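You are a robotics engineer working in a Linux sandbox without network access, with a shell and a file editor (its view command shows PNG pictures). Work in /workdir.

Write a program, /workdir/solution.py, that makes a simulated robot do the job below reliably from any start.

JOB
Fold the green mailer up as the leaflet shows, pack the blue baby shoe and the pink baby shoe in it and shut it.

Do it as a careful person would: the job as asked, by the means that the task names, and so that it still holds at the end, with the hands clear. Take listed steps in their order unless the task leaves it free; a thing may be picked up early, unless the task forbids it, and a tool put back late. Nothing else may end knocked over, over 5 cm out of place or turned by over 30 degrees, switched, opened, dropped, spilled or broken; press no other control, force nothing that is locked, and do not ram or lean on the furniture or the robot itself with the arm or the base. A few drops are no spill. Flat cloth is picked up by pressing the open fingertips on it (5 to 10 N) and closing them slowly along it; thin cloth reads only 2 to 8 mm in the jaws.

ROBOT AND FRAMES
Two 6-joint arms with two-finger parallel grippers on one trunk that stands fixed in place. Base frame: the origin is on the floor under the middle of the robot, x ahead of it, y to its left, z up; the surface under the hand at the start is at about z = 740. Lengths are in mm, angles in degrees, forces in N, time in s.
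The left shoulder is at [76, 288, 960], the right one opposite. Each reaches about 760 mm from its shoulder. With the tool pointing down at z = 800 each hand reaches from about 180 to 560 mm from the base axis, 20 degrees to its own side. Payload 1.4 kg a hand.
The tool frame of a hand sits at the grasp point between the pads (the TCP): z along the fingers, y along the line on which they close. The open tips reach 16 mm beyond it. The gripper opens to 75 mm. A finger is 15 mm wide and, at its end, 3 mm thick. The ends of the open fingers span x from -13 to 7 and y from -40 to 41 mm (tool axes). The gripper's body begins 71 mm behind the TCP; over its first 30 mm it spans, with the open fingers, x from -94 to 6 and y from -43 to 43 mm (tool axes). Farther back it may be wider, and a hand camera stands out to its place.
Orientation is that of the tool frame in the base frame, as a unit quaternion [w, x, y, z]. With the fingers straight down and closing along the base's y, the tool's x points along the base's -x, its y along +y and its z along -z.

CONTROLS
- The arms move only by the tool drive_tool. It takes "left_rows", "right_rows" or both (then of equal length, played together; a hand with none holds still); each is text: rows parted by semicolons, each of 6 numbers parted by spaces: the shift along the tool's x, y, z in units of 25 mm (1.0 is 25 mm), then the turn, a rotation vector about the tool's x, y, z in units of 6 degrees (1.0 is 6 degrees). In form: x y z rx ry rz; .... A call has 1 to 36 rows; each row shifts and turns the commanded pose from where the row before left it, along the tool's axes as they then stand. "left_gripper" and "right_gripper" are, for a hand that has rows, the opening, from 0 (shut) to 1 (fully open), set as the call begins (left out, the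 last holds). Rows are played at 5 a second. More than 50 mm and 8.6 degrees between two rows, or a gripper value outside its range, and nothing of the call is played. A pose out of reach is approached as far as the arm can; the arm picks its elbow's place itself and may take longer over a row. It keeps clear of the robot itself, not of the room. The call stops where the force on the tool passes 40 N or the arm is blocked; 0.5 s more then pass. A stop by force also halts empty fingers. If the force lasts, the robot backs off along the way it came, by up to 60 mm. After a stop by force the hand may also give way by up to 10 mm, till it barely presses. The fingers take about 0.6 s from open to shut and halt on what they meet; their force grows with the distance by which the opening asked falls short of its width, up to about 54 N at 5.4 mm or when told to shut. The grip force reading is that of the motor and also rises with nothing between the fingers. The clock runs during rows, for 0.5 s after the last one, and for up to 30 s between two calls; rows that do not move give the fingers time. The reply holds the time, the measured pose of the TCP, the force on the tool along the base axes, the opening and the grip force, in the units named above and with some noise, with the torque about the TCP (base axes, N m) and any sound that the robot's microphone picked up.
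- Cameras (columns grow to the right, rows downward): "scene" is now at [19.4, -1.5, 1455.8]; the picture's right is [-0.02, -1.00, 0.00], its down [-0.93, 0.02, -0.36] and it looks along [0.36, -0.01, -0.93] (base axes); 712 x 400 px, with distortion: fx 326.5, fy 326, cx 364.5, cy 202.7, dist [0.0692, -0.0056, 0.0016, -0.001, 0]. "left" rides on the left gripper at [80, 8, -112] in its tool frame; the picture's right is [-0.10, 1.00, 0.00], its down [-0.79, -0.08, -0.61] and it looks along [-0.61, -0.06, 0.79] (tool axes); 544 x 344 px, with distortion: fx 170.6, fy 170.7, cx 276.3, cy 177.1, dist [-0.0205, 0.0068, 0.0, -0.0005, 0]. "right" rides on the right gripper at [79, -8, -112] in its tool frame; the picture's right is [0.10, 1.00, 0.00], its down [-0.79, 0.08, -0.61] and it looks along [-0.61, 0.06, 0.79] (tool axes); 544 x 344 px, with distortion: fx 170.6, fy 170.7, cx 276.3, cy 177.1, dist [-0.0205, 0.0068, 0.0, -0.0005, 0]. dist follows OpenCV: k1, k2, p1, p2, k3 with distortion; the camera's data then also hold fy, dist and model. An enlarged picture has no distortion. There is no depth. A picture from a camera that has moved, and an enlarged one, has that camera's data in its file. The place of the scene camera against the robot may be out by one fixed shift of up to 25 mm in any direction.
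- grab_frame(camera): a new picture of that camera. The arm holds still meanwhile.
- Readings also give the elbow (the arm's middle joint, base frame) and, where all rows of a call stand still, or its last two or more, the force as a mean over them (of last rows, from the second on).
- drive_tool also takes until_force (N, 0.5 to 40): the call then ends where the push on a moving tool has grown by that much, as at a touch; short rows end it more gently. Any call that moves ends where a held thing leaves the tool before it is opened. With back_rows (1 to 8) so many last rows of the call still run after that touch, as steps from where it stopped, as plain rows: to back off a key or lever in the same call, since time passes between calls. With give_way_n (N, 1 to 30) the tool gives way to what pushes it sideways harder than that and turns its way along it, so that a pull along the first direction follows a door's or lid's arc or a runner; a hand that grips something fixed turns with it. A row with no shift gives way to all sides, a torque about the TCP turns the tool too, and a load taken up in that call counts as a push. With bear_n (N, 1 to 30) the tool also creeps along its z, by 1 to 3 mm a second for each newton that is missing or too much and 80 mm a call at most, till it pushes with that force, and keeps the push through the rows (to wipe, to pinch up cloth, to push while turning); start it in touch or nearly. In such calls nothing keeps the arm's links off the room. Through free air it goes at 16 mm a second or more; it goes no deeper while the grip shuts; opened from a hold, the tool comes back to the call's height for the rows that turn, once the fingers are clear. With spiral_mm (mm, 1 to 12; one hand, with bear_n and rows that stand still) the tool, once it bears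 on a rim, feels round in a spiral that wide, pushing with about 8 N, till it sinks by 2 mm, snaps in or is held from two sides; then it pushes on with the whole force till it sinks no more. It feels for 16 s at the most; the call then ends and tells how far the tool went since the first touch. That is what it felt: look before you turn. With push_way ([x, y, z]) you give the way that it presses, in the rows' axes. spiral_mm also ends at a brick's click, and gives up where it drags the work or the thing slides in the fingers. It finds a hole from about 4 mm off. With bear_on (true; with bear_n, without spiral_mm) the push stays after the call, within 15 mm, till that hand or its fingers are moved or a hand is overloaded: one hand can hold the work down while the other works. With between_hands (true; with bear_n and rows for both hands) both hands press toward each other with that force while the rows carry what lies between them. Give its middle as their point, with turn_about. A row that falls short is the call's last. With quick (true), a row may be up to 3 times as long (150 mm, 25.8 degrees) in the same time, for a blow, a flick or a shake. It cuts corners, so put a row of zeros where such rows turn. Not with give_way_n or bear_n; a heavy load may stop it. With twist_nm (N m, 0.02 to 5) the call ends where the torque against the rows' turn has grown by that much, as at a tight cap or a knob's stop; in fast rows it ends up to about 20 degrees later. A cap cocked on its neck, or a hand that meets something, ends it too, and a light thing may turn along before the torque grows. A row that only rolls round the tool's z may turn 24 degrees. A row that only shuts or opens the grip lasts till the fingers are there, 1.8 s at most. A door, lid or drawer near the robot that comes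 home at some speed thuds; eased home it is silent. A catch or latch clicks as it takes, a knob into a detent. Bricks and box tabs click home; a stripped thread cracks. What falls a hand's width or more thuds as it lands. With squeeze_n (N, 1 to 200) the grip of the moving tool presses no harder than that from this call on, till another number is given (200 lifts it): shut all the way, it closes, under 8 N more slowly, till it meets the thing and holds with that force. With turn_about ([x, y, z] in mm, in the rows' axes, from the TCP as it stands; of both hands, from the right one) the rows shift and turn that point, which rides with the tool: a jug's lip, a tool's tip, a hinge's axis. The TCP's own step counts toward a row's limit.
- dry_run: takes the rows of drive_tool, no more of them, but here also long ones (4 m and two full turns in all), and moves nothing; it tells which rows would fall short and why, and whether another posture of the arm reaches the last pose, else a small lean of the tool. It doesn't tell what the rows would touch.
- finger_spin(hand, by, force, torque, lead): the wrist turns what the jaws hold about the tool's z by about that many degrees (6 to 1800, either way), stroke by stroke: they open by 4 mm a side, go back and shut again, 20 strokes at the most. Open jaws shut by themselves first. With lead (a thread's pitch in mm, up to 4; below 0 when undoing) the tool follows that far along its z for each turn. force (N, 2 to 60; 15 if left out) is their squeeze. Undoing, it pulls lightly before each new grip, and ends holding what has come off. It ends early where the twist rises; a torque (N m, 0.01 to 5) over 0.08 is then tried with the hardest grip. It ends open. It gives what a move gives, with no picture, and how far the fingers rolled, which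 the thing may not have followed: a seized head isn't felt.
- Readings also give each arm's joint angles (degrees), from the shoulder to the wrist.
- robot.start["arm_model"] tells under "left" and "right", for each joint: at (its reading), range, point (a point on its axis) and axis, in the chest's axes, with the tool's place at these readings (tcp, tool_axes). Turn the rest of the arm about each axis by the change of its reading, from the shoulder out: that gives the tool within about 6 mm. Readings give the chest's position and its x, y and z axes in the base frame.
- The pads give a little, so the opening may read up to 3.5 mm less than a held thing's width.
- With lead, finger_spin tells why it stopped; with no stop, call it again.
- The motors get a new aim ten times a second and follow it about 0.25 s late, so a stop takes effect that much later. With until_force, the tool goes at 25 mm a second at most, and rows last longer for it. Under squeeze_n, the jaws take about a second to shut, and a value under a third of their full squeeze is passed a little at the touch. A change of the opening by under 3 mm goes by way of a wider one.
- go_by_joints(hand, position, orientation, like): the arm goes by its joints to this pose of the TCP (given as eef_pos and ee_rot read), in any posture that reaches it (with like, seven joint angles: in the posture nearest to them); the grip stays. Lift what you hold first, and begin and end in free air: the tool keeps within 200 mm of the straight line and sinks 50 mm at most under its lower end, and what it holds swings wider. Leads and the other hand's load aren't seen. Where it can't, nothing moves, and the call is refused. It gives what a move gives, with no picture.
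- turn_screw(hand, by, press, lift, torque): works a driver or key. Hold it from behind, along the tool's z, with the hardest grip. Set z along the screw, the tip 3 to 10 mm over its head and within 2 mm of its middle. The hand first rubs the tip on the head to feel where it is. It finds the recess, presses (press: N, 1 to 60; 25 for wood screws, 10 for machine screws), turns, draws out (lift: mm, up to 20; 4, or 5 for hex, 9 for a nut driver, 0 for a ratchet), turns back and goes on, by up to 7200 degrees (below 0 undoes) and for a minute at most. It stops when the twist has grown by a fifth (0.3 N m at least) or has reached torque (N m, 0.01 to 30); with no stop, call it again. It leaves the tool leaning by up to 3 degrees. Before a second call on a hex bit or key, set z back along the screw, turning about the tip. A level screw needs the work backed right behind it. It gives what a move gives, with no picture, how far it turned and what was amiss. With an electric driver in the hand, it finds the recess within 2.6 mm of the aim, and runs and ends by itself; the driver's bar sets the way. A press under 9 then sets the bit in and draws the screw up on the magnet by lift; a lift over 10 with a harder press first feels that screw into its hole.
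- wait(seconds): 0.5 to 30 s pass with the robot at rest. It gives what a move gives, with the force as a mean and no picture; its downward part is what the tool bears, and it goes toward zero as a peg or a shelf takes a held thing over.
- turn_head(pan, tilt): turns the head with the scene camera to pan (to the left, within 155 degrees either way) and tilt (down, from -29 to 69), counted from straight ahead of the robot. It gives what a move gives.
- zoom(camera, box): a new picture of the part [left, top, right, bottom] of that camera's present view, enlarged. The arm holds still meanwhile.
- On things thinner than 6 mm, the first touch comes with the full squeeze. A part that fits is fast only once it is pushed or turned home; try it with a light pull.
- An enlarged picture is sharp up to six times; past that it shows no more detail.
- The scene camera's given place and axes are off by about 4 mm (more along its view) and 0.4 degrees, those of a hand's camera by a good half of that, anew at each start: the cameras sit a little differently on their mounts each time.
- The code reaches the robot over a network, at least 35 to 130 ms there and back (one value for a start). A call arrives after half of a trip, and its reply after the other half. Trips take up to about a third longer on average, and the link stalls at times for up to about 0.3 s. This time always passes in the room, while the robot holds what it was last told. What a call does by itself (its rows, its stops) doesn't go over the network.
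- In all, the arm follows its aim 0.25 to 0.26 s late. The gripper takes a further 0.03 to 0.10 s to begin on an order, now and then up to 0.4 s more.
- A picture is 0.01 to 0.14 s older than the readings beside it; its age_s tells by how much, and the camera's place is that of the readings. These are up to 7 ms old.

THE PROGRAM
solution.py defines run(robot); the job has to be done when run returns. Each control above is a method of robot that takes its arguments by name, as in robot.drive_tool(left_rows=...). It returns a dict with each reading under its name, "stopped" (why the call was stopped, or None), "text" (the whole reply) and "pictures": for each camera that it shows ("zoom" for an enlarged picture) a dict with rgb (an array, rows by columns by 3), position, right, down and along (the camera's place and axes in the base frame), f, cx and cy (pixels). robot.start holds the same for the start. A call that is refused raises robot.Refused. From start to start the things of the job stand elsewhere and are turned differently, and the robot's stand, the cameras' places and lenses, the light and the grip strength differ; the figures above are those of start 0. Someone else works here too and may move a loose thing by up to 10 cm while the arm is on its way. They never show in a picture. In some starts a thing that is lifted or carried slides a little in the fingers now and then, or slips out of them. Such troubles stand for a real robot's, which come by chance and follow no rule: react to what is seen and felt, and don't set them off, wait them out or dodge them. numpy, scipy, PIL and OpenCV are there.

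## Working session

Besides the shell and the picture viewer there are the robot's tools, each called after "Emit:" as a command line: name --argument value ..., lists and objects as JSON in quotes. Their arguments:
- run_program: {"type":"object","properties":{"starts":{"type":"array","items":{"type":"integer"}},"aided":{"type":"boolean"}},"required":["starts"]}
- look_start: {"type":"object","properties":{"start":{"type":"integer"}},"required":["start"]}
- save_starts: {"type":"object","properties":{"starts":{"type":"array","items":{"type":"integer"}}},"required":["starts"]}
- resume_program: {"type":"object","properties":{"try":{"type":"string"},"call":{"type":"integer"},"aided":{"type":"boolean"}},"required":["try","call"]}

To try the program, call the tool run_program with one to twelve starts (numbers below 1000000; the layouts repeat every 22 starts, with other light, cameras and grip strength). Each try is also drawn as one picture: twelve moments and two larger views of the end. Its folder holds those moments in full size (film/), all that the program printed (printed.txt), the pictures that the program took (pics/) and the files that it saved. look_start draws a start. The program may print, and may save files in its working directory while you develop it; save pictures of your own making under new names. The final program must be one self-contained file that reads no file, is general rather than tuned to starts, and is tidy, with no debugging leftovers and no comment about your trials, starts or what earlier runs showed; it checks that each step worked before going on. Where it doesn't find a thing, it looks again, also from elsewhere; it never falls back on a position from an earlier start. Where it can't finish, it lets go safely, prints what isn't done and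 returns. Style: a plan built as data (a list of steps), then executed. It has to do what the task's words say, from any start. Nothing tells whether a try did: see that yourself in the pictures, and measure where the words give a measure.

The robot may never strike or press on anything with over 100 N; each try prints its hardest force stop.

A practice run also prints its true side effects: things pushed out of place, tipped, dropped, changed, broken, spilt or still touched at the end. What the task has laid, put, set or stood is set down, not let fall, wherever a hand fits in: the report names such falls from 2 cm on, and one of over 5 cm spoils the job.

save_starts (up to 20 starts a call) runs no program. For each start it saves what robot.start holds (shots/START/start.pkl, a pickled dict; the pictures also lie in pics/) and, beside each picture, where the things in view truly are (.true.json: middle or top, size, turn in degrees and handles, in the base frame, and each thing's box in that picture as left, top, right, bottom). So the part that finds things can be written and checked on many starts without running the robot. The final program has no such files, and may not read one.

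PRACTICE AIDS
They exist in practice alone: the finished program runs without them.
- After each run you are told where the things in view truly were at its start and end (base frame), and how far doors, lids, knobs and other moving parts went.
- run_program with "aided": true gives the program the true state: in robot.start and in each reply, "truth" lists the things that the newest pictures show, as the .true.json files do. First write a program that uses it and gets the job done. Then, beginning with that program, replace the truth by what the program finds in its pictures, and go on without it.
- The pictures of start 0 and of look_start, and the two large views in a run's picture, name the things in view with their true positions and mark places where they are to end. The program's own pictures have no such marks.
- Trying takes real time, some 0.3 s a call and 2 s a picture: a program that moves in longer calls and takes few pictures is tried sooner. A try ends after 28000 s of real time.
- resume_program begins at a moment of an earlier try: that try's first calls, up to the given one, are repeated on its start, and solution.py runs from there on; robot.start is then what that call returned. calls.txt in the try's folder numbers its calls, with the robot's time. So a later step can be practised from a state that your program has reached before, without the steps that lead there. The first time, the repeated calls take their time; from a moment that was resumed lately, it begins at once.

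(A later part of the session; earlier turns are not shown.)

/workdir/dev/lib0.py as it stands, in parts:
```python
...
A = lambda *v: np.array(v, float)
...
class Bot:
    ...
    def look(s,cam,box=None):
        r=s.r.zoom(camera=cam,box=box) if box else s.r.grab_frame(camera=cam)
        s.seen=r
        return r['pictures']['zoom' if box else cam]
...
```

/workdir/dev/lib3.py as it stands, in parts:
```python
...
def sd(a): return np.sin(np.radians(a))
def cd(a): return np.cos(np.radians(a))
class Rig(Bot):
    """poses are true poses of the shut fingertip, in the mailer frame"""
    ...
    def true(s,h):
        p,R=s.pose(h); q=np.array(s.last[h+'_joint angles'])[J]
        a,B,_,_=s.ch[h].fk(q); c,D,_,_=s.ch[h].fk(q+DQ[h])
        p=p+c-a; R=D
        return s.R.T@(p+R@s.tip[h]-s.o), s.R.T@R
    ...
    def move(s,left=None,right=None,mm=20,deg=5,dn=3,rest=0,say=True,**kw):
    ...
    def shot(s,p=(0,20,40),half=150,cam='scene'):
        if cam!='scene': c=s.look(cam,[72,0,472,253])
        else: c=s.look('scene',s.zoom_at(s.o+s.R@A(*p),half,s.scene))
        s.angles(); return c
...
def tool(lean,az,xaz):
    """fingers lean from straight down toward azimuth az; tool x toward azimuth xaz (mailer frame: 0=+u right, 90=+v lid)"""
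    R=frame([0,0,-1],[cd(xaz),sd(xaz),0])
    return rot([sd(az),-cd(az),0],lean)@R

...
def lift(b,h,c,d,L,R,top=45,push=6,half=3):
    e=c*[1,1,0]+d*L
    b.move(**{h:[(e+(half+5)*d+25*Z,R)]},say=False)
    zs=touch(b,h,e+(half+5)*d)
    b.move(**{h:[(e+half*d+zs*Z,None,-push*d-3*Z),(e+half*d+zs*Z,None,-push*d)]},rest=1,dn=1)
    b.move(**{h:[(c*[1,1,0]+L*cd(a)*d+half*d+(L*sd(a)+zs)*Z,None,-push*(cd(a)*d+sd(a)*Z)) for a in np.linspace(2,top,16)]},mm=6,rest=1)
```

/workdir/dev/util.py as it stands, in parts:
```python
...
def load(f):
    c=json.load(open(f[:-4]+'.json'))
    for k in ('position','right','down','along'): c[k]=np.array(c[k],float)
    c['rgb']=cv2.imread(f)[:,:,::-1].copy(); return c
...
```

```bash
cd /workdir; cat dev/lib0.py dev/lib1.py dev/lib2.py dev/lib3.py
```

```text
import time, pickle
import numpy as np, cv2
from scipy.spatial.transform import Rotation as Rot
np.set_printoptions(precision=1, suppress=True, linewidth=200)
A = lambda *v: np.array(v, float)
def unit(v): v=np.asarray(v,float); return v/np.linalg.norm(v)
def rot(axis,deg): return Rot.from_rotvec(unit(axis)*np.radians(deg)).as_matrix()
def quat(q): return Rot.from_quat([q[1],q[2],q[3],q[0]]).as_matrix()
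def rv(R): return Rot.from_matrix(R).as_rotvec()
def frame(z,x):
    z=unit(z); x=unit(np.asarray(x,float)-np.dot(x,z)*z); return np.column_stack([x,np.cross(z,x),z])
DOWN=frame([0,0,-1],[-1,0,0])
class Bot:
    def __init__(s,robot):
        s.r=robot; s.last=robot.start
        s.cmd={h:s.pose(h) for h in ('left','right')}
    def pose(s,h): return np.array(s.last[h+'_eef_pos'],float), quat(s.last[h+'_ee_rot'])
    def rows(s,h,path,mm=30,deg=6):
        p,R=s.cmd[h]; out=[]
        for q,Q in path:
            q=np.asarray(q,float); Q=R if Q is None else Q
            w=rv(R.T@Q); n=max(1,int(np.ceil(max(np.linalg.norm(q-p)/mm,np.degrees(np.linalg.norm(w))/deg)-1e-6)))
            p0=p
            for i in range(1,n+1):
                pn=p0+(q-p0)*i/n
                out.append(np.r_[R.T@(pn-p)/25,np.degrees(w/n)/6]); p=pn; R=R@Rot.from_rotvec(w/n).as_matrix()
        s.cmd[h]=(p,R); return out
    def go(s,left=None,right=None,mm=30,deg=6,lg=None,rg=None,say=True,**kw):
        rows={h:s.rows(h,pa,mm,deg) for h,pa in (('left',left),('right',right)) if pa is not None}
        n=max(map(len,rows.values()))
        for h in rows: rows[h]+= [np.zeros(6)]*(n-len(rows[h]))
        for k in range(0,n,36):
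            a={h+'_rows':';'.join(' '.join('%.4f'%x for x in r) for r in rows[h][k:k+36]) for h in rows}
            if lg is not None: a['left_gripper']=lg
            if rg is not None: a['right_gripper']=rg
            s.last=s.r.drive_tool(**a,**kw)
            if s.last['stopped']:
                print('STOP',s.last['stopped']); s.cmd.update({h:s.pose(h) for h in rows}); break
        if say:
            for h in rows:
                p,R=s.pose(h)
                print('t%.1f'%s.last['time'],h,'cmd',s.cmd[h][0],'err',p-s.cmd[h][0],np.degrees(rv(R@s.cmd[h][1].T)),'F',s.last[h+'_wrist_force'],'w',s.last[h+'_gripper_width'],'q',np.round(s.last[h+'_joint angles']))
        return s.last
    def look(s,cam,box=None):
        r=s.r.zoom(camera=cam,box=box) if box else s.r.grab_frame(camera=cam)
        s.seen=r
        return r['pictures']['zoom' if box else cam]
    def zoom_at(s,p,half,ref):
        u=proj(ref,p); f=ref['f']*half/np.linalg.norm(p-ref['position'])
        H,W=ref['rgb'].shape[:2]; a=W/H
        return [int(max(0,u[0]-f*a)),int(max(0,u[1]-f)),int(min(W,u[0]+f*a)),int(min(H,u[1]+f))]
def proj(c,P):
    d=np.asarray(P,float)-c['position']; z=d@c['along']; x=d@c['right']/z; y=d@c['down']/z
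    if c.get('dist') is not None:
        k1,k2,p1,p2,k3=c['dist']; r2=x*x+y*y; k=1+r2*(k1+r2*(k2+r2*k3))
        x,y=x*k+2*p1*x*y+p2*(r2+2*x*x), y*k+p1*(r2+2*y*y)+2*p2*x*y
    return np.stack([c['cx']+c['f']*x,c['cy']+c.get('fy',c['f'])*y],-1)
from scipy.optimize import least_squares
from scipy.ndimage import map_coordinates
HALF=[(11,-136),(84,-136),(84,-134.3),(119,-132),(143.5,-118.3),(143.5,-71),(139.5,-67),None,
      (143,-65),(160.6,-65),(160.6,-61),(236.8,-57.5),(236.8,-46),None,(236.8,-20),(236.8,20),None,(236.8,46),(236.8,57.5),(160.6,61),(160.6,65),(143,65),None,
      (139.5,67),(143.5,71),(143.5,118.3),(119,132),(100,133.3),None,(97,144.5),(108,152),(119,163),(130,177),(139.5,191.5),(139.5,230),(77,253),(77,259),(71.7,259),(71.7,303),(70,311),(66,318),(59,323.3),(50,325),(0,325)]
def outline(step=6):
    P=[];N=[]
    for a,b in zip(HALF,HALF[1:]):
        if a is None or b is None: continue
        a,b=A(*a),A(*b); L=np.linalg.norm(b-a)
        if L<7: continue
        n=max(1,int(L/step)); t=(b-a)/L
        for i in range(n):
            p=a+(b-a)*(i+.5)/n
            P+=[p,p*[-1,1]]; N+=[A(t[1],-t[0]),A(-t[1],-t[0])]
    return np.c_[P,np.full(len(P),1.3)],np.c_[N,np.zeros(len(N))]
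def greenness(c):
    if 'g' not in c:
        im=c['rgb'].astype(np.float32); c['g']=cv2.GaussianBlur(im[...,1]-im[...,0],(0,0),0.6)
    return c['g']
def find_edges(c,P,N,reach):
    g=greenness(c); H,W=g.shape
    a=proj(c,P); T=np.cross(N,A(0,0,1)) 
    t=proj(c,P+T)-a; n=np.c_[t[:,1],-t[:,0]]; n/=np.linalg.norm(n,axis=1)[:,None]
    k=np.sum((proj(c,P+N)-a)*n,1); n*=np.sign(k)[:,None]; k=np.abs(k)
    r=max(3,int(reach*np.median(k))); s=np.arange(-r-3,r+3.1,.5)
    q=a[:,None]+n[:,None]*s[None,:,None]
    v=map_coordinates(g,[q[...,1],q[...,0]],order=1,cval=np.nan)
    ok=np.isfinite(v).all(1)&((P-c['position'])@c['along']>20); v=np.nan_to_num(v)
    d=(v[:,:-12]-v[:,12:])*(v[:,:-12]>12)*(v[:,12:]<-5)+0.5*(v[:,4:-8]-v[:,8:-4])
    j=d.argmax(1); i=np.arange(len(P)); hi=v[i,j]; lo=v[i,j+12]
    ok&=(hi>15)&(lo<-5)
    seg=v[i[:,None],j[:,None]+np.arange(13)]
    lev=0.62*hi+0.38*lo*0.7
    m=np.clip((seg<lev[:,None]).argmax(1),1,12)
    f=(seg[i,m-1]-lev)/np.maximum(seg[i,m-1]-seg[i,m],1e-6)
    return ok,a+n*(s[j]+.5*(m-1+np.clip(f,0,1)))[:,None],n,k
def fit_blank(cams,o,R,reaches=(30,15,8,4,3),free=6):
    P0,N0=outline()
    def pose(x):
        x=np.r_[x[0],x[1],0,0,0,x[2]] if free==3 else x
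        return o+x[:3],Rot.from_rotvec(x[3:]/200).as_matrix()@R
    x=np.zeros(free)
    for reach in reaches:
        p,Q=pose(x); obs=[(c,)+find_edges(c,p+P0@Q.T,N0@Q.T,reach) for c in cams]
        def res(x):
            p,Q=pose(x)
            return np.concatenate([np.sum((proj(c,p+P0[ok]@Q.T)-q[ok])*n[ok],1)/np.median(k) for c,ok,q,n,k in obs]+[x*0.01])
        r=least_squares(res,x,loss='cauchy',f_scale=reach/6); x=r.x
    e=np.abs(r.fun[:-free])
    return pose(x)+(int((e<1.5).sum()),float(np.median(e)))
J=[0,1,3,4,5,6]
def rodr(w,a):
    K=np.array([[0,-w[2],w[1]],[w[2],0,-w[0]],[-w[1],w[0],0]]); return np.eye(3)+np.sin(a)*K+(1-np.cos(a))*K@K
class Chain:
    def __init__(s,start,h):
        m=start['arm_model'][h]; o=A(*start['chest position'])
        s.at=np.array(m['at'])[J]; s.lim=np.array(m['range'])[J]
        s.pt=np.array(m['point'])[J]+o; s.ax=np.array([unit(m['axis'][j]) for j in J])
        s.tcp=A(*m['tcp'])+o; s.R=Rot.from_matrix(np.array(m['tool_axes']).T).as_matrix()
    def fk(s,q):
        R=np.eye(3);t=np.zeros(3);P=[];W=[]
        for a,w,p in zip(np.radians(q-s.at),s.ax,s.pt):
            P.append(R@p+t);W.append(R@w)
            Q=rodr(w,a); t=t+R@(p-Q@p); R=R@Q
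        return R@s.tcp+t,R@s.R,np.array(P),np.array(W)
    def ik(s,p,R,q):
        q=np.array(q,float)
        for i in range(40):
            a,B,P,W=s.fk(q); e=np.r_[p-a,150*rv(R@B.T)]
            if np.abs(e).max()<.05: break
            Jm=np.r_[np.cross(W,a-P).T,150*W.T]
            d=np.degrees(np.linalg.solve(Jm.T@Jm+25*np.eye(6),Jm.T@e)); q=q+d*min(1,20/np.abs(d).max())
            q[2]=max(q[2],-10)
        return q,(min((q-s.lim[:,0]).min(),(s.lim[:,1]-q).min()) if np.abs(e).max()<1 else -99)
from scipy.spatial.transform import Slerp
DQ={'left':A(0.87,1.4,-1.6,1.7,3.12,-0.85),'right':A(0.37,-0.6,1.45,-1.82,0.72,2.95)}
KP=A(80,80,80,10,10,10)
TIP=A(-1,0,16); Z=A(0,0,1)
def sd(a): return np.sin(np.radians(a))
def cd(a): return np.cos(np.radians(a))
class Rig(Bot):
    """poses are true poses of the shut fingertip, in the mailer frame"""
    def __init__(s,robot,o,yaw,state=None):
        Bot.__init__(s,robot)
        s.model=pickle.loads(MODEL) if 'arm_model' not in robot.start else robot.start
        s.ch={h:Chain(s.model,h) for h in s.cmd}
        s.q={h:np.array(s.last[h+'_joint angles'])[J] for h in s.cmd}
        s.o=A(o[0],o[1],740); s.R=rot(Z,yaw); s.F={h:np.zeros(3) for h in s.cmd}; s.bias={h:np.zeros(3) for h in s.cmd}
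        s.tip={h:TIP for h in s.cmd}; s.aim={h:s.true(h) for h in s.cmd}
    def use(s,h,tip):
        p,R=s.aim[h]; tip=A(*tip); s.aim[h]=(p+R@(tip-s.tip[h]),R); s.tip[h]=tip
    def true(s,h):
        p,R=s.pose(h); q=np.array(s.last[h+'_joint angles'])[J]
        a,B,_,_=s.ch[h].fk(q); c,D,_,_=s.ch[h].fk(q+DQ[h])
        p=p+c-a; R=D
        return s.R.T@(p+R@s.tip[h]-s.o), s.R.T@R
    def read(s,h,p,R,F):
        R=s.R@R; p=s.o+s.R@(p+s.bias[h])-R@s.tip[h]
        q,m=s.ch[h].ik(p,R,s.q[h]); s.q[h]=q; s.minm=min(s.minm,m)
        _,_,P,W=s.ch[h].fk(q); tau=np.cross(W,p+R@s.tip[h]-P)@(s.R@F)/1000
        return s.ch[h].fk(q-DQ[h]+np.degrees(tau/KP))[:2]
    def move(s,left=None,right=None,mm=20,deg=5,dn=3,rest=0,say=True,**kw):
        paths={h:pa for h,pa in (('left',left),('right',right)) if pa is not None}
        out={h:[] for h in paths}; s.minm=999
        for i in range(max(map(len,paths.values()))):
            seg={}
            for h,pa in paths.items():
                p,R=s.aim[h]; w=pa[min(i,len(pa)-1)]
                if np.ndim(w[0])==0: w=(w,)
                q=A(*w[0]); Q=w[1] if len(w)>1 and w[1] is not None else R; G=A(*w[2]) if len(w)>2 else s.F[h]
                seg[h]=(p,R,q,rv(R.T@Q),s.F[h],G); s.aim[h]=(q,Q); s.F[h]=G
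            n=max(1,int(np.ceil(max(max(np.linalg.norm(q-p)/mm,np.degrees(np.linalg.norm(w))/deg,np.linalg.norm(G-F)/dn) for p,R,q,w,F,G in seg.values()))))
            for h,(p,R,q,w,F,G) in seg.items():
                for k in range(1,n+1): out[h].append(s.read(h,p+(q-p)*k/n,R@Rot.from_rotvec(w*k/n).as_matrix(),F+(G-F)*k/n))
        for h in out: out[h]+=out[h][-1:]*rest
        if s.minm<1: print('!! joint margin',round(s.minm))
        s.go(**out,mm=49,deg=8.5,say=False,**kw)
        if 'out of reach' in s.last['text']: print([l for l in s.last['text'].split('\n') if 'reach' in l])
        if 'sound' in s.last['text'] or 'heard' in s.last['text']: print([l for l in s.last['text'].split('\n') if 'sound' in l or 'heard' in l])
        if say:
            for h in out:
                p,R=s.true(h); print('t%.0f'%s.last['time'],h[0],'aim',s.aim[h][0],'err',p-s.aim[h][0],'F',s.R.T@A(*s.last[h+'_wrist_force']),'w',s.last[h+'_gripper_width'])
        return s.last
    def settle(s,*hands,n=3,tol=0.8):
        for i in range(n):
            e={h:s.true(h)[0]-s.aim[h][0] for h in hands}
            if max(np.abs(v).max() for v in e.values())<tol: break
            for h in hands: s.bias[h]-=e[h]*0.9
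            s.move(**{h:[s.aim[h]] for h in hands},rest=1,say=False)
    def shot(s,p=(0,20,40),half=150,cam='scene'):
        if cam!='scene': c=s.look(cam,[72,0,472,253])
        else: c=s.look('scene',s.zoom_at(s.o+s.R@A(*p),half,s.scene))
        s.angles(); return c
    def angles(s):
        T=s.seen.get('truth',[]); ab=lambda n:''.join(w[0] for w in n.split()[2:-1])+n.split()[-1][:4]
        m=[t for t in T if t['name']=='green mailer']
        print('   ',' '.join('%s=%d'%(ab(t['name']),t['now']) for t in sorted(T,key=lambda t:t['name']) if 'now' in t and abs(t['now'])>.6),*[(t['centre'],t['yaw'],t['tilt']) for t in m])
def tool(lean,az,xaz):
    """fingers lean from straight down toward azimuth az; tool x toward azimuth xaz (mailer frame: 0=+u right, 90=+v lid)"""
    R=frame([0,0,-1],[cd(xaz),sd(xaz),0])
    return rot([sd(az),-cd(az),0],lean)@R

def touch(b,h,p,F=8):
    p=A(*p); b.move(**{h:[p+7*Z]},rest=2,say=False); b.settle(h,tol=1.2,n=2)
    b.move(**{h:[p-3*Z,(p-3*Z,None,(0,0,-F+3))]},rest=2,mm=5,say=False)
    q=b.true(h)[0]; f=b.last[h+'_wrist_force'][2]; zs=q[2]+(f-2)/7.5
    print('touch',q,'F',f,'zs %.1f'%zs); return zs
def lift(b,h,c,d,L,R,top=45,push=6,half=3):
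    e=c*[1,1,0]+d*L
    b.move(**{h:[(e+(half+5)*d+25*Z,R)]},say=False)
    zs=touch(b,h,e+(half+5)*d)
    b.move(**{h:[(e+half*d+zs*Z,None,-push*d-3*Z),(e+half*d+zs*Z,None,-push*d)]},rest=1,dn=1)
    b.move(**{h:[(c*[1,1,0]+L*cd(a)*d+half*d+(L*sd(a)+zs)*Z,None,-push*(cd(a)*d+sd(a)*Z)) for a in np.linspace(2,top,16)]},mm=6,rest=1)
```

```bash
cd /workdir; cat dev/geo.py dev/util.py dev/mk.sh dev/last.sh dev/mont.py; cat dev/e.py; ls runs
```

```text
from scipy.spatial import ConvexHull
def boxp(x0,x1,y0,y1,z0,z1): return np.array([[x,y,z] for x in (x0,x1) for y in (y0,y1) for z in (z0,z1)],float)
def cyl(c,r,z0,z1,n=10): return np.array([[c[0]+r*np.cos(a),c[1]+r*np.sin(a),z] for a in np.arange(n)*2*np.pi/n for z in (z0,z1)])
def hand_parts(w,h):
    P={}
    for s,n in ((1,'f+'),(-1,'f-')):
        prof=[(16,-7,5,2.5),(-8,-28,6,8),(-56,-70,6,27),(-68,-78,6,27)]
        for k,(a,b) in enumerate(zip(prof,prof[1:])):
            P[n+str(k)]=np.array([[x,s*(w/2+y),z] for z,x0,x1,t in (a,b) for x in (x0,x1) for y in (0,t)],float)
    P['body']=boxp(-94,6,-max(43,w/2+27),max(43,w/2+27),-80,-68)
    P['body2']=boxp(-88,0,-43,43,-101,-80)
    P['motor']=cyl((-44,0),30,-185,-101)
    y=8 if h=='left' else -8
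    Rc=rot([0,1,0],-37.7)
    P['cam']=boxp(-14,14,-14,14,-26,2)@Rc.T+A(80,y,-112)
    P['stalk']=np.r_[boxp(-16,-15,-4,4,-137,-127),boxp(80,81,y-4,y+4,-127,-117)]
    return P
def edges(pts):
    H=ConvexHull(pts,qhull_options='QJ'); E=set()
    for i,(s,nb) in enumerate(zip(H.simplices,H.neighbors)):
        for k in range(3):
            if H.equations[i,:3]@H.equations[nb[k],:3]<0.999: E.add(tuple(sorted(np.delete(s,k))))
    return E
import json,glob,sys,os
exec(open('/workdir/dev/lib0.py').read())
def load(f):
    c=json.load(open(f[:-4]+'.json'))
    for k in ('position','right','down','along'): c[k]=np.array(c[k],float)
    c['rgb']=cv2.imread(f)[:,:,::-1].copy(); return c
def save(im,f='/workdir/pics/m.png'): cv2.imwrite(f,np.ascontiguousarray(im[:,:,::-1]))
def rect(c,o,R,u0,u1,v0,v1,s):
    U,V=np.meshgrid(np.arange(u0,u1,1/s),np.arange(v1,v0,-1/s))
    P=o+U[...,None]*R[:,0]+V[...,None]*R[:,1]
    q=proj(c,P).astype(np.float32)
    H,W=c['rgb'].shape[:2]
    return cv2.remap(c['rgb'],q[...,0],q[...,1],cv2.INTER_CUBIC),(q[...,0]>1)&(q[...,0]<W-2)&(q[...,1]>1)&(q[...,1]<H-2)
#!/bin/bash
cd /workdir; cat "$@" > solution.py; python3 -m py_compile solution.py
#!/bin/bash
# last.sh cols width [first-call-number]  : montage of the newest run's pictures
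cd /workdir; d=$(ls -d runs/* | tail -1); fs=""
for f in $d/pics/*.png; do n=$(basename $f | cut -d_ -f1); if [ $((10#$n)) -ge ${3:-3} ]; then fs="$fs $f"; fi; done
dev/mont.py $1 $2 $fs; tail -1 $d/calls.txt; date
#!/usr/bin/env python3
import sys,glob
from PIL import Image,ImageDraw
# mont.py cols width files...
c=int(sys.argv[1]); w=int(sys.argv[2]); fs=[f for a in sys.argv[3:] for f in sorted(glob.glob(a))]
ims=[Image.open(f).convert('RGB') for f in fs]
ims=[i.resize((w,int(i.height*w/i.width)),Image.LANCZOS) for i in ims]
h=max(i.height for i in ims)
W=Image.new('RGB',(w*c,h*((len(ims)+c-1)//c)))
for k,(i,f) in enumerate(zip(ims,fs)):
    ImageDraw.Draw(i).text((3,3),f.split('/')[-1],fill=(255,255,0)); W.paste(i,(w*(k%c),h*(k//c)))
W.save('/workdir/pics/m.png'); print(W.size,len(fs))
def run(robot):
    b=Rig(robot,(386,-37),-80)
    S=[]
    def rec(h):
        q=np.array(b.last[h+'_joint angles'])[J]; qc,_=b.ch[h].ik(*b.cmd[h],q); qr,_=b.ch[h].ik(*b.pose(h),q); p,R,P,W=b.ch[h].fk(q)
        tau=W@A(*b.last[h+'_torque'])+np.cross(W,p-P)@A(*b.last[h+'_wrist_force'])/1000
        S.append((h,np.radians(qr-qc),tau,b.pose(h)[0]-b.cmd[h][0],b.last[h+'_wrist_force'],q))
    for RR,RL,pr,pl in ((tool(25,150,-70),tool(12,0,-90),(170,120),(-200,110)),(tool(0,150,-20),tool(45,20,-90),(200,-110),(-130,280))):
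        b.move(right=[(pr+(40,),RR)],left=[(pl+(40,),RL)],lg=0,rg=0,say=False)
        for du,dv,z in ((0,0,10),(0,0,-3),(0,0,-8),(10,0,-8),(-10,0,-8),(0,10,-8),(0,-10,-8),(0,0,-3),(0,0,30)):
            b.move(left=[(pl[0]-du,pl[1]-dv,z-3)],right=[(pr[0]-du,pr[1]-dv,z)],rest=4,say=False); rec('left'); rec('right')
    pickle.dump(S,open('kp.pkl','wb'))
002_start0
003_start0
004_start12
005_start12
006_start12
006_start34
007_start12
008_start12
009_start12
010_start12
010_start34
010_start56
011_start12
012_start12
013_start12
014_start12
015_start12
```

View /workdir/start0/pics/000_scene.png

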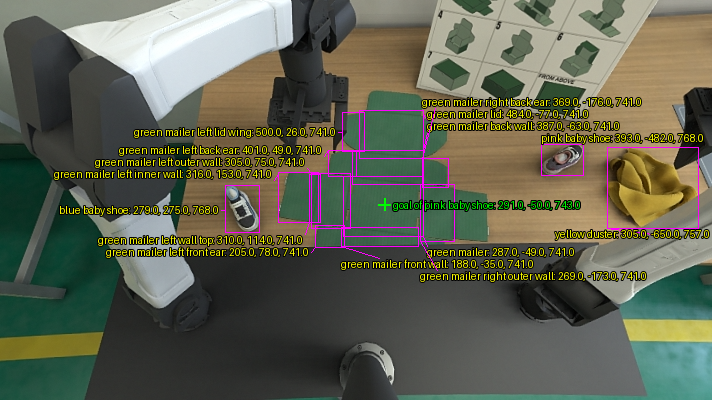

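```bash
cd /workdir; ls shots/12 shots/12/pics runs/015_start12 runs/014_start12 runs/014_start12/pics pics; python3 - <<'E'
import json
T=json.load(open('/workdir/shots/12/pics/000_scene.true.json'))
for t in (T if isinstance(T,list) else T.get('things',T)): print(t)
E
```

```text
pics:
all.png
blank.png
leaf.png
m.png
rect.png

runs/014_start12:
calls.txt
film
film.png
pics
printed.txt
solution.py

runs/014_start12/pics:
000_left.json
000_left.png
000_right.json
000_right.png
000_scene.json
000_scene.png
002_scene.json
002_scene.png
023_zoom.json
023_zoom.png
026_zoom.json
026_zoom.png

runs/015_start12:
calls.txt
film
film.png
kp.pkl
pics
printed.txt
solution.py

shots/12:
pics
start.pkl

shots/12/pics:
000_left.json
000_left.png
000_left.true.json
000_right.json
000_right.png
000_right.true.json
000_scene.json
000_scene.png
000_scene.true.json
{'name': 'green mailer', 'centre': [386.0, -37.0, 741.0], 'size': [176.0, 128.0, 3.0], 'yaw': -80.0, 'tilt': 0, 'foot_top_z': [740.0, 743.0], 'box': [358, 187, 428, 235]}
{'name': 'blue baby shoe', 'centre': [400.0, 349.0, 768.0], 'size': [111.0, 46.0, 55.0], 'yaw': -22.0, 'tilt': 0, 'foot_top_z': [740.0, 795.0], 'box': [234, 174, 267, 209]}
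{'name': 'green mailer inside', 'top': [390.0, -37.0, 743.0], 'size': [132.0, 101.0], 'yaw': -80.0}
{'name': 'pink baby shoe', 'centre': [468.0, -381.0, 768.0], 'size': [111.0, 46.0, 55.0], 'yaw': -26.0, 'tilt': 0, 'foot_top_z': [740.0, 795.0], 'box': [510, 177, 532, 211]}
{'name': 'green mailer right front ear', 'centre': [309.0, -167.0, 741.0], 'handles': [[317.0, -189.0, 741.0]], 'moves': 'turns', 'axis': [-0.98, -0.18, 0.0], 'pivot': [302.0, -139.0, 741.0], 'now': -0.0, 'shut_open': [90.0, 0.0], 'box': [427, 228, 454, 255]}
{'name': 'green mailer left wall top', 'centre': [356.0, 125.0, 741.0], 'moves': 'turns', 'axis': [0.98, 0.18, 0.0], 'pivot': [357.0, 121.0, 741.0], 'now': 0.0, 'shut_open': [90.0, 0.0], 'box': [330, 194, 333, 236]}
{'name': 'green mailer left inner wall', 'centre': [349.0, 163.0, 741.0], 'handles': [[344.0, 191.0, 741.0]], 'moves': 'turns', 'axis': [0.98, 0.18, 0.0], 'pivot': [356.0, 128.0, 741.0], 'now': 0.0, 'shut_open': [90.0, 0.0], 'box': [302, 195, 331, 237]}
{'name': 'green mailer left outer wall', 'centre': [363.0, 86.0, 741.0], 'moves': 'turns', 'axis': [0.98, 0.18, 0.0], 'pivot': [370.0, 50.0, 741.0], 'now': -0.0, 'shut_open': [90.0, 0.0], 'box': [331, 191, 361, 237]}
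{'name': 'green mailer left front ear', 'centre': [268.0, 57.0, 741.0], 'handles': [[268.0, 80.0, 741.0]], 'moves': 'turns', 'axis': [0.98, 0.18, 0.0], 'pivot': [271.0, 28.0, 741.0], 'now': -0.0, 'shut_open': [90.0, 0.0], 'box': [339, 235, 364, 261]}
{'name': 'green mailer front wall', 'centre': [288.0, -55.0, 741.0], 'moves': 'turns', 'axis': [-0.18, 0.98, 0.0], 'pivot': [323.0, -49.0, 741.0], 'now': 0.0, 'shut_open': [90.0, 0.0], 'box': [362, 229, 432, 262]}
{'name': 'green mailer right outer wall', 'centre': [409.0, -160.0, 741.0], 'moves': 'turns', 'axis': [-0.98, -0.18, 0.0], 'pivot': [402.0, -124.0, 741.0], 'now': 0.0, 'shut_open': [90.0, 0.0], 'box': [420, 185, 457, 229]}
{'name': 'green mailer right wall top', 'centre': [416.0, -199.0, 741.0], 'moves': 'turns', 'axis': [-0.98, -0.18, 0.0], 'pivot': [415.0, -196.0, 741.0], 'now': 0.0, 'shut_open': [90.0, 0.0], 'box': [449, 195, 458, 226]}
{'name': 'green mailer right inner wall', 'centre': [423.0, -238.0, 741.0], 'handles': [[428.0, -266.0, 741.0]], 'moves': 'turns', 'axis': [-0.98, -0.18, 0.0], 'pivot': [417.0, -203.0, 741.0], 'now': 0.0, 'shut_open': [90.0, 0.0], 'box': [451, 185, 485, 226]}
{'name': 'green mailer left back ear', 'centre': [463.0, 93.0, 741.0], 'handles': [[455.0, 115.0, 741.0]], 'moves': 'turns', 'axis': [0.98, 0.18, 0.0], 'pivot': [470.0, 65.0, 741.0], 'now': 0.0, 'shut_open': [90.0, 0.0], 'box': [337, 171, 359, 192]}
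{'name': 'green mailer right back ear', 'centre': [504.0, -131.0, 741.0], 'handles': [[505.0, -155.0, 741.0]], 'moves': 'turns', 'axis': [-0.98, -0.18, 0.0], 'pivot': [501.0, -102.0, 741.0], 'now': 0.0, 'shut_open': [90.0, 0.0], 'box': [415, 166, 440, 187]}
{'name': 'green mailer back wall', 'centre': [485.0, -19.0, 741.0], 'moves': 'turns', 'axis': [0.18, -0.98, 0.0], 'pivot': [449.0, -26.0, 741.0], 'now': -0.0, 'shut_open': [90.0, 0.0], 'box': [357, 166, 419, 191]}
```

View /workdir/pics/leaf.png

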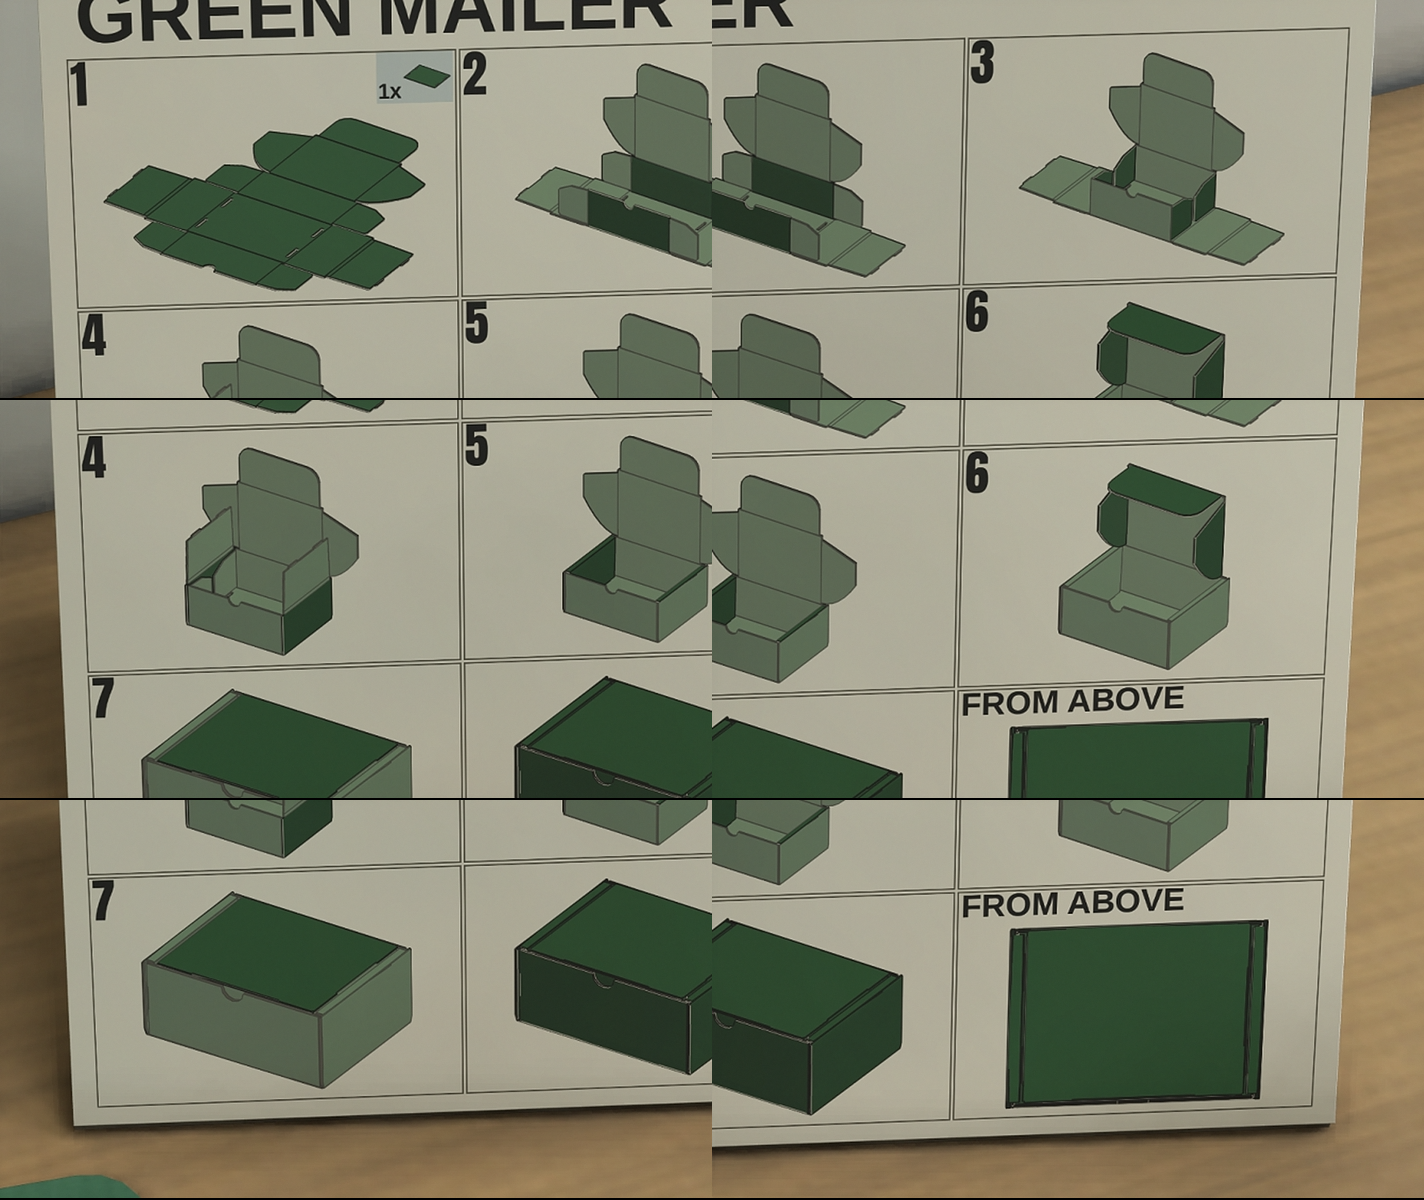

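View /workdir/runs/014_start12/film.png

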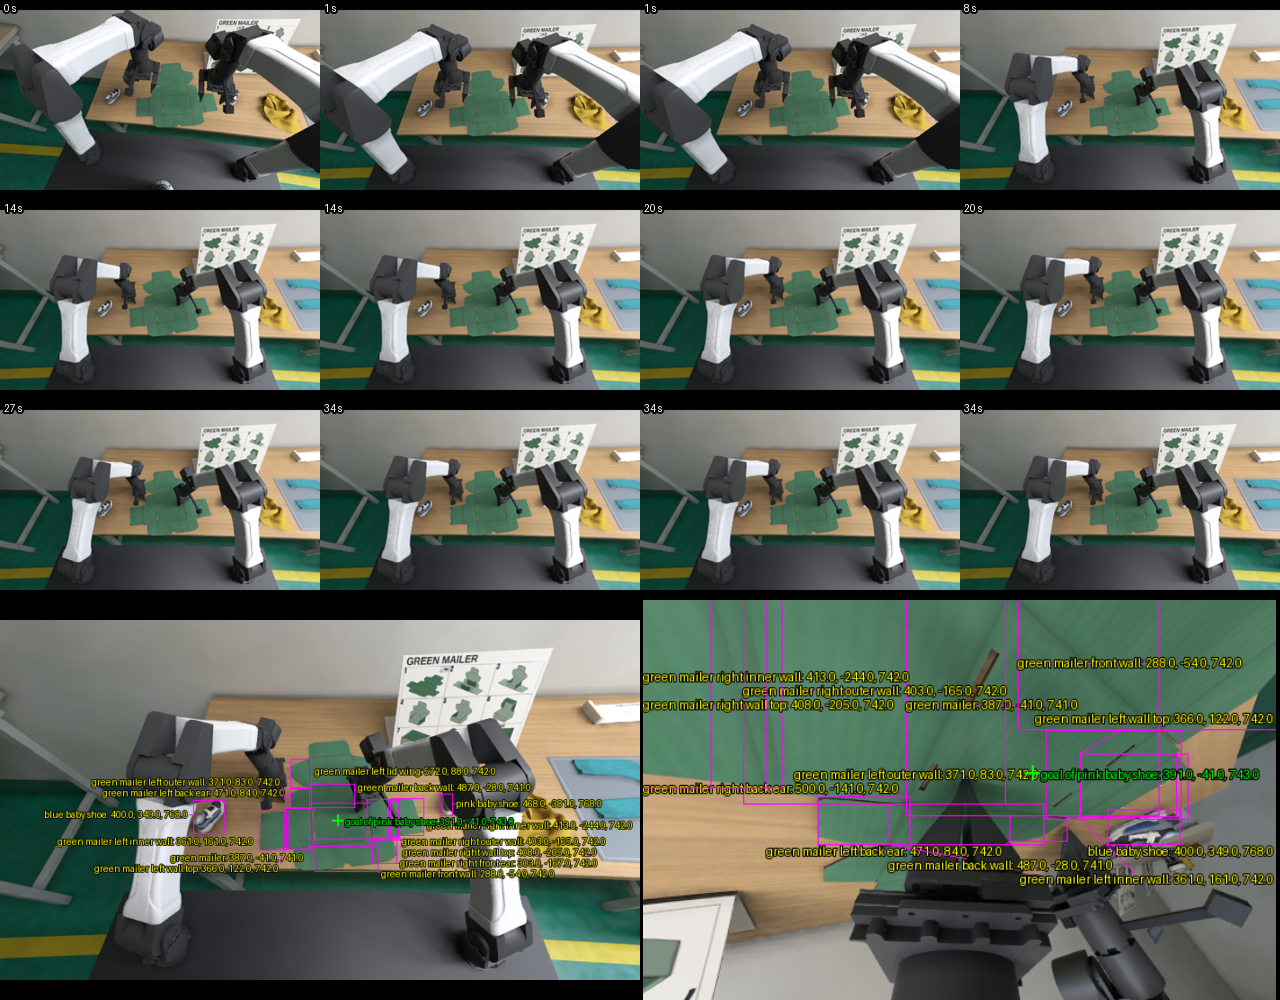

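View /workdir/pics/rect.png

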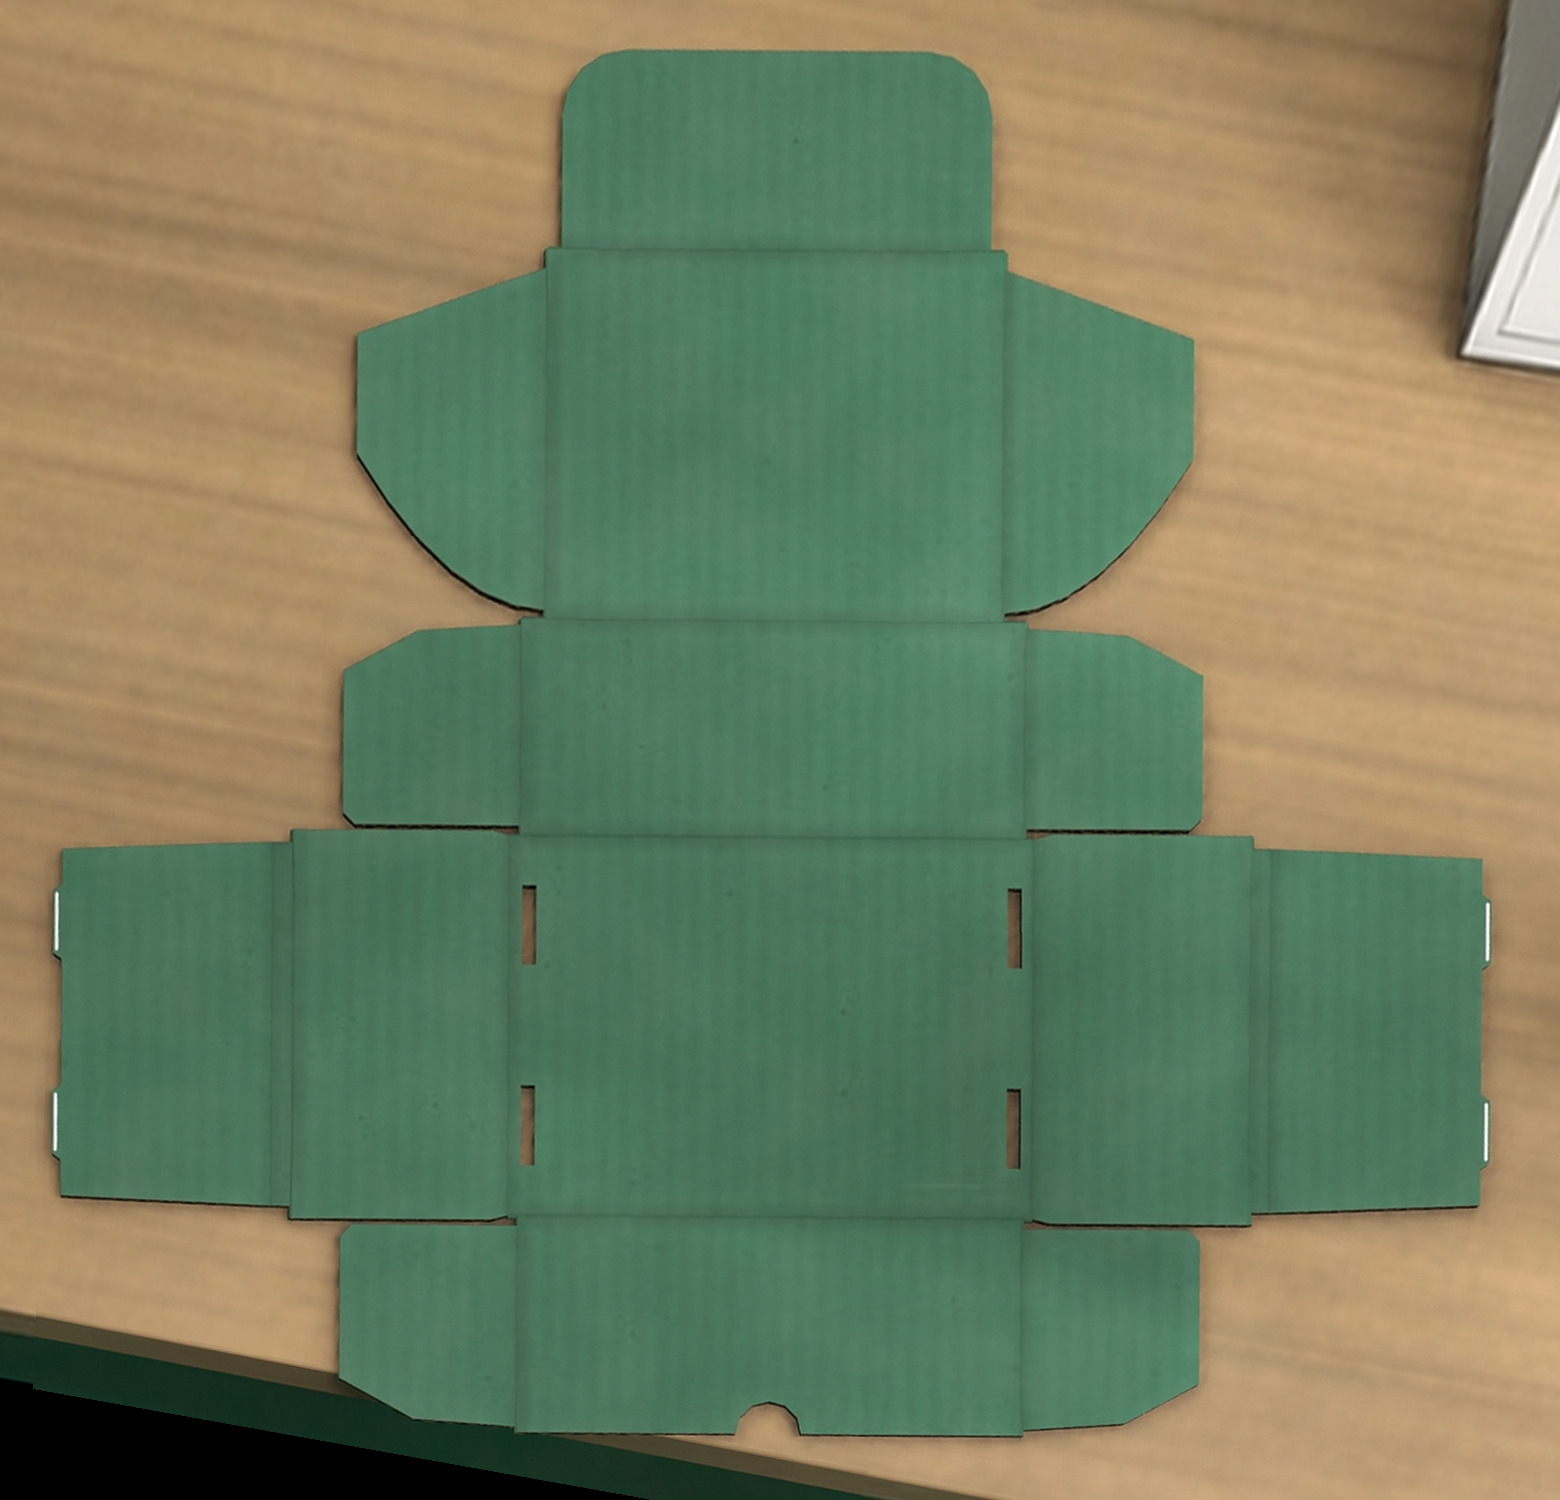

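```bash
cd /workdir; sed -i 's/^KP=.*/KP=A(200,200,200,28,13,8)/' dev/lib3.py
cat > dev/e.py <<'E'
import os
def run(robot):
    n=int(os.getcwd().split('start')[-1])
    b=Rig(robot,(386,-37),-80)
    robot.turn_head(pan=0,tilt=60); b.scene=b.look('scene')
    def hold(h,p,R):
        b.move(**{h:[(A(*p,60),R)],h[0]+'g':0},say=False)
        b.move(**{h:[A(*p,12),A(*p,-7)]},mm=10,rest=2)
    def arc(h,c,d,L,a0,a1,half=3,inn=0):
        b.move(**{h:[(c+(L-inn)*(cd(a)*d+sd(a)*Z)+half*(sd(a)*d-cd(a)*Z),None,(0,0,0)) for a in np.linspace(a0,a1,int(abs(a1-a0)/6)+2)]},mm=10,rest=1)
    if n==12:
        hold('left',(0,90),tool(20,-20,-110))
        c,d,L=A(84.2,95,1.3),A(1,0,0),59.3
        b.move(right=[((160,95,60),tool(10,180,-90))],rg=0,say=False)
        lift(b,'right',c,d,L,tool(10,180,-90),top=50); b.shot((100,90,20),100)
        for top in (60,90,120,150):
            arc('right',c,d,L,50,top,inn=8); b.shot((100,90,20),100)
            arc('right',c,d,L,top,20,inn=-15); b.shot((100,90,20),100)
            b.move(right=[c+A(50,0,25)],say=False)
    if n==34:
        hold('right',(20,0),tool(20,150,-70))
        c,d,L=A(-87.6,0,1.3),A(-1,0,0),149.2
        b.move(left=[((-250,0,60),tool(10,0,-90))],lg=0,say=False)
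        lift(b,'left',c,d,L,tool(10,0,-90),top=30); b.shot((-120,0,20),130)
        b.move(left=[(b.aim['left'][0]+A(-40,0,-30),None,(0,0,0))]); b.shot((-120,0,20),130)
    if n==56:
        hold('left',(-20,20),tool(20,20,-110))
        c,d,L=A(50,-63.7,1.3),A(0,-1,0),72.3
        R=tool(10,90,0)
        b.move(right=[((50,-150,60),R)],rg=0,say=False)
        lift(b,'right',c,d,L,R,top=50); b.shot((0,-60,20),130)
        for top in (90,120):
            arc('right',c,d,L,50,top,inn=8); b.shot((0,-60,20),130)
            arc('right',c,d,L,top,20,inn=-15); b.shot((0,-60,20),130)
            b.move(right=[c+A(0,-60,30)],say=False)
E
dev/mk.sh dev/lib0.py dev/lib2.py dev/lib3.py dev/e.py
```

```text
(no output)
```

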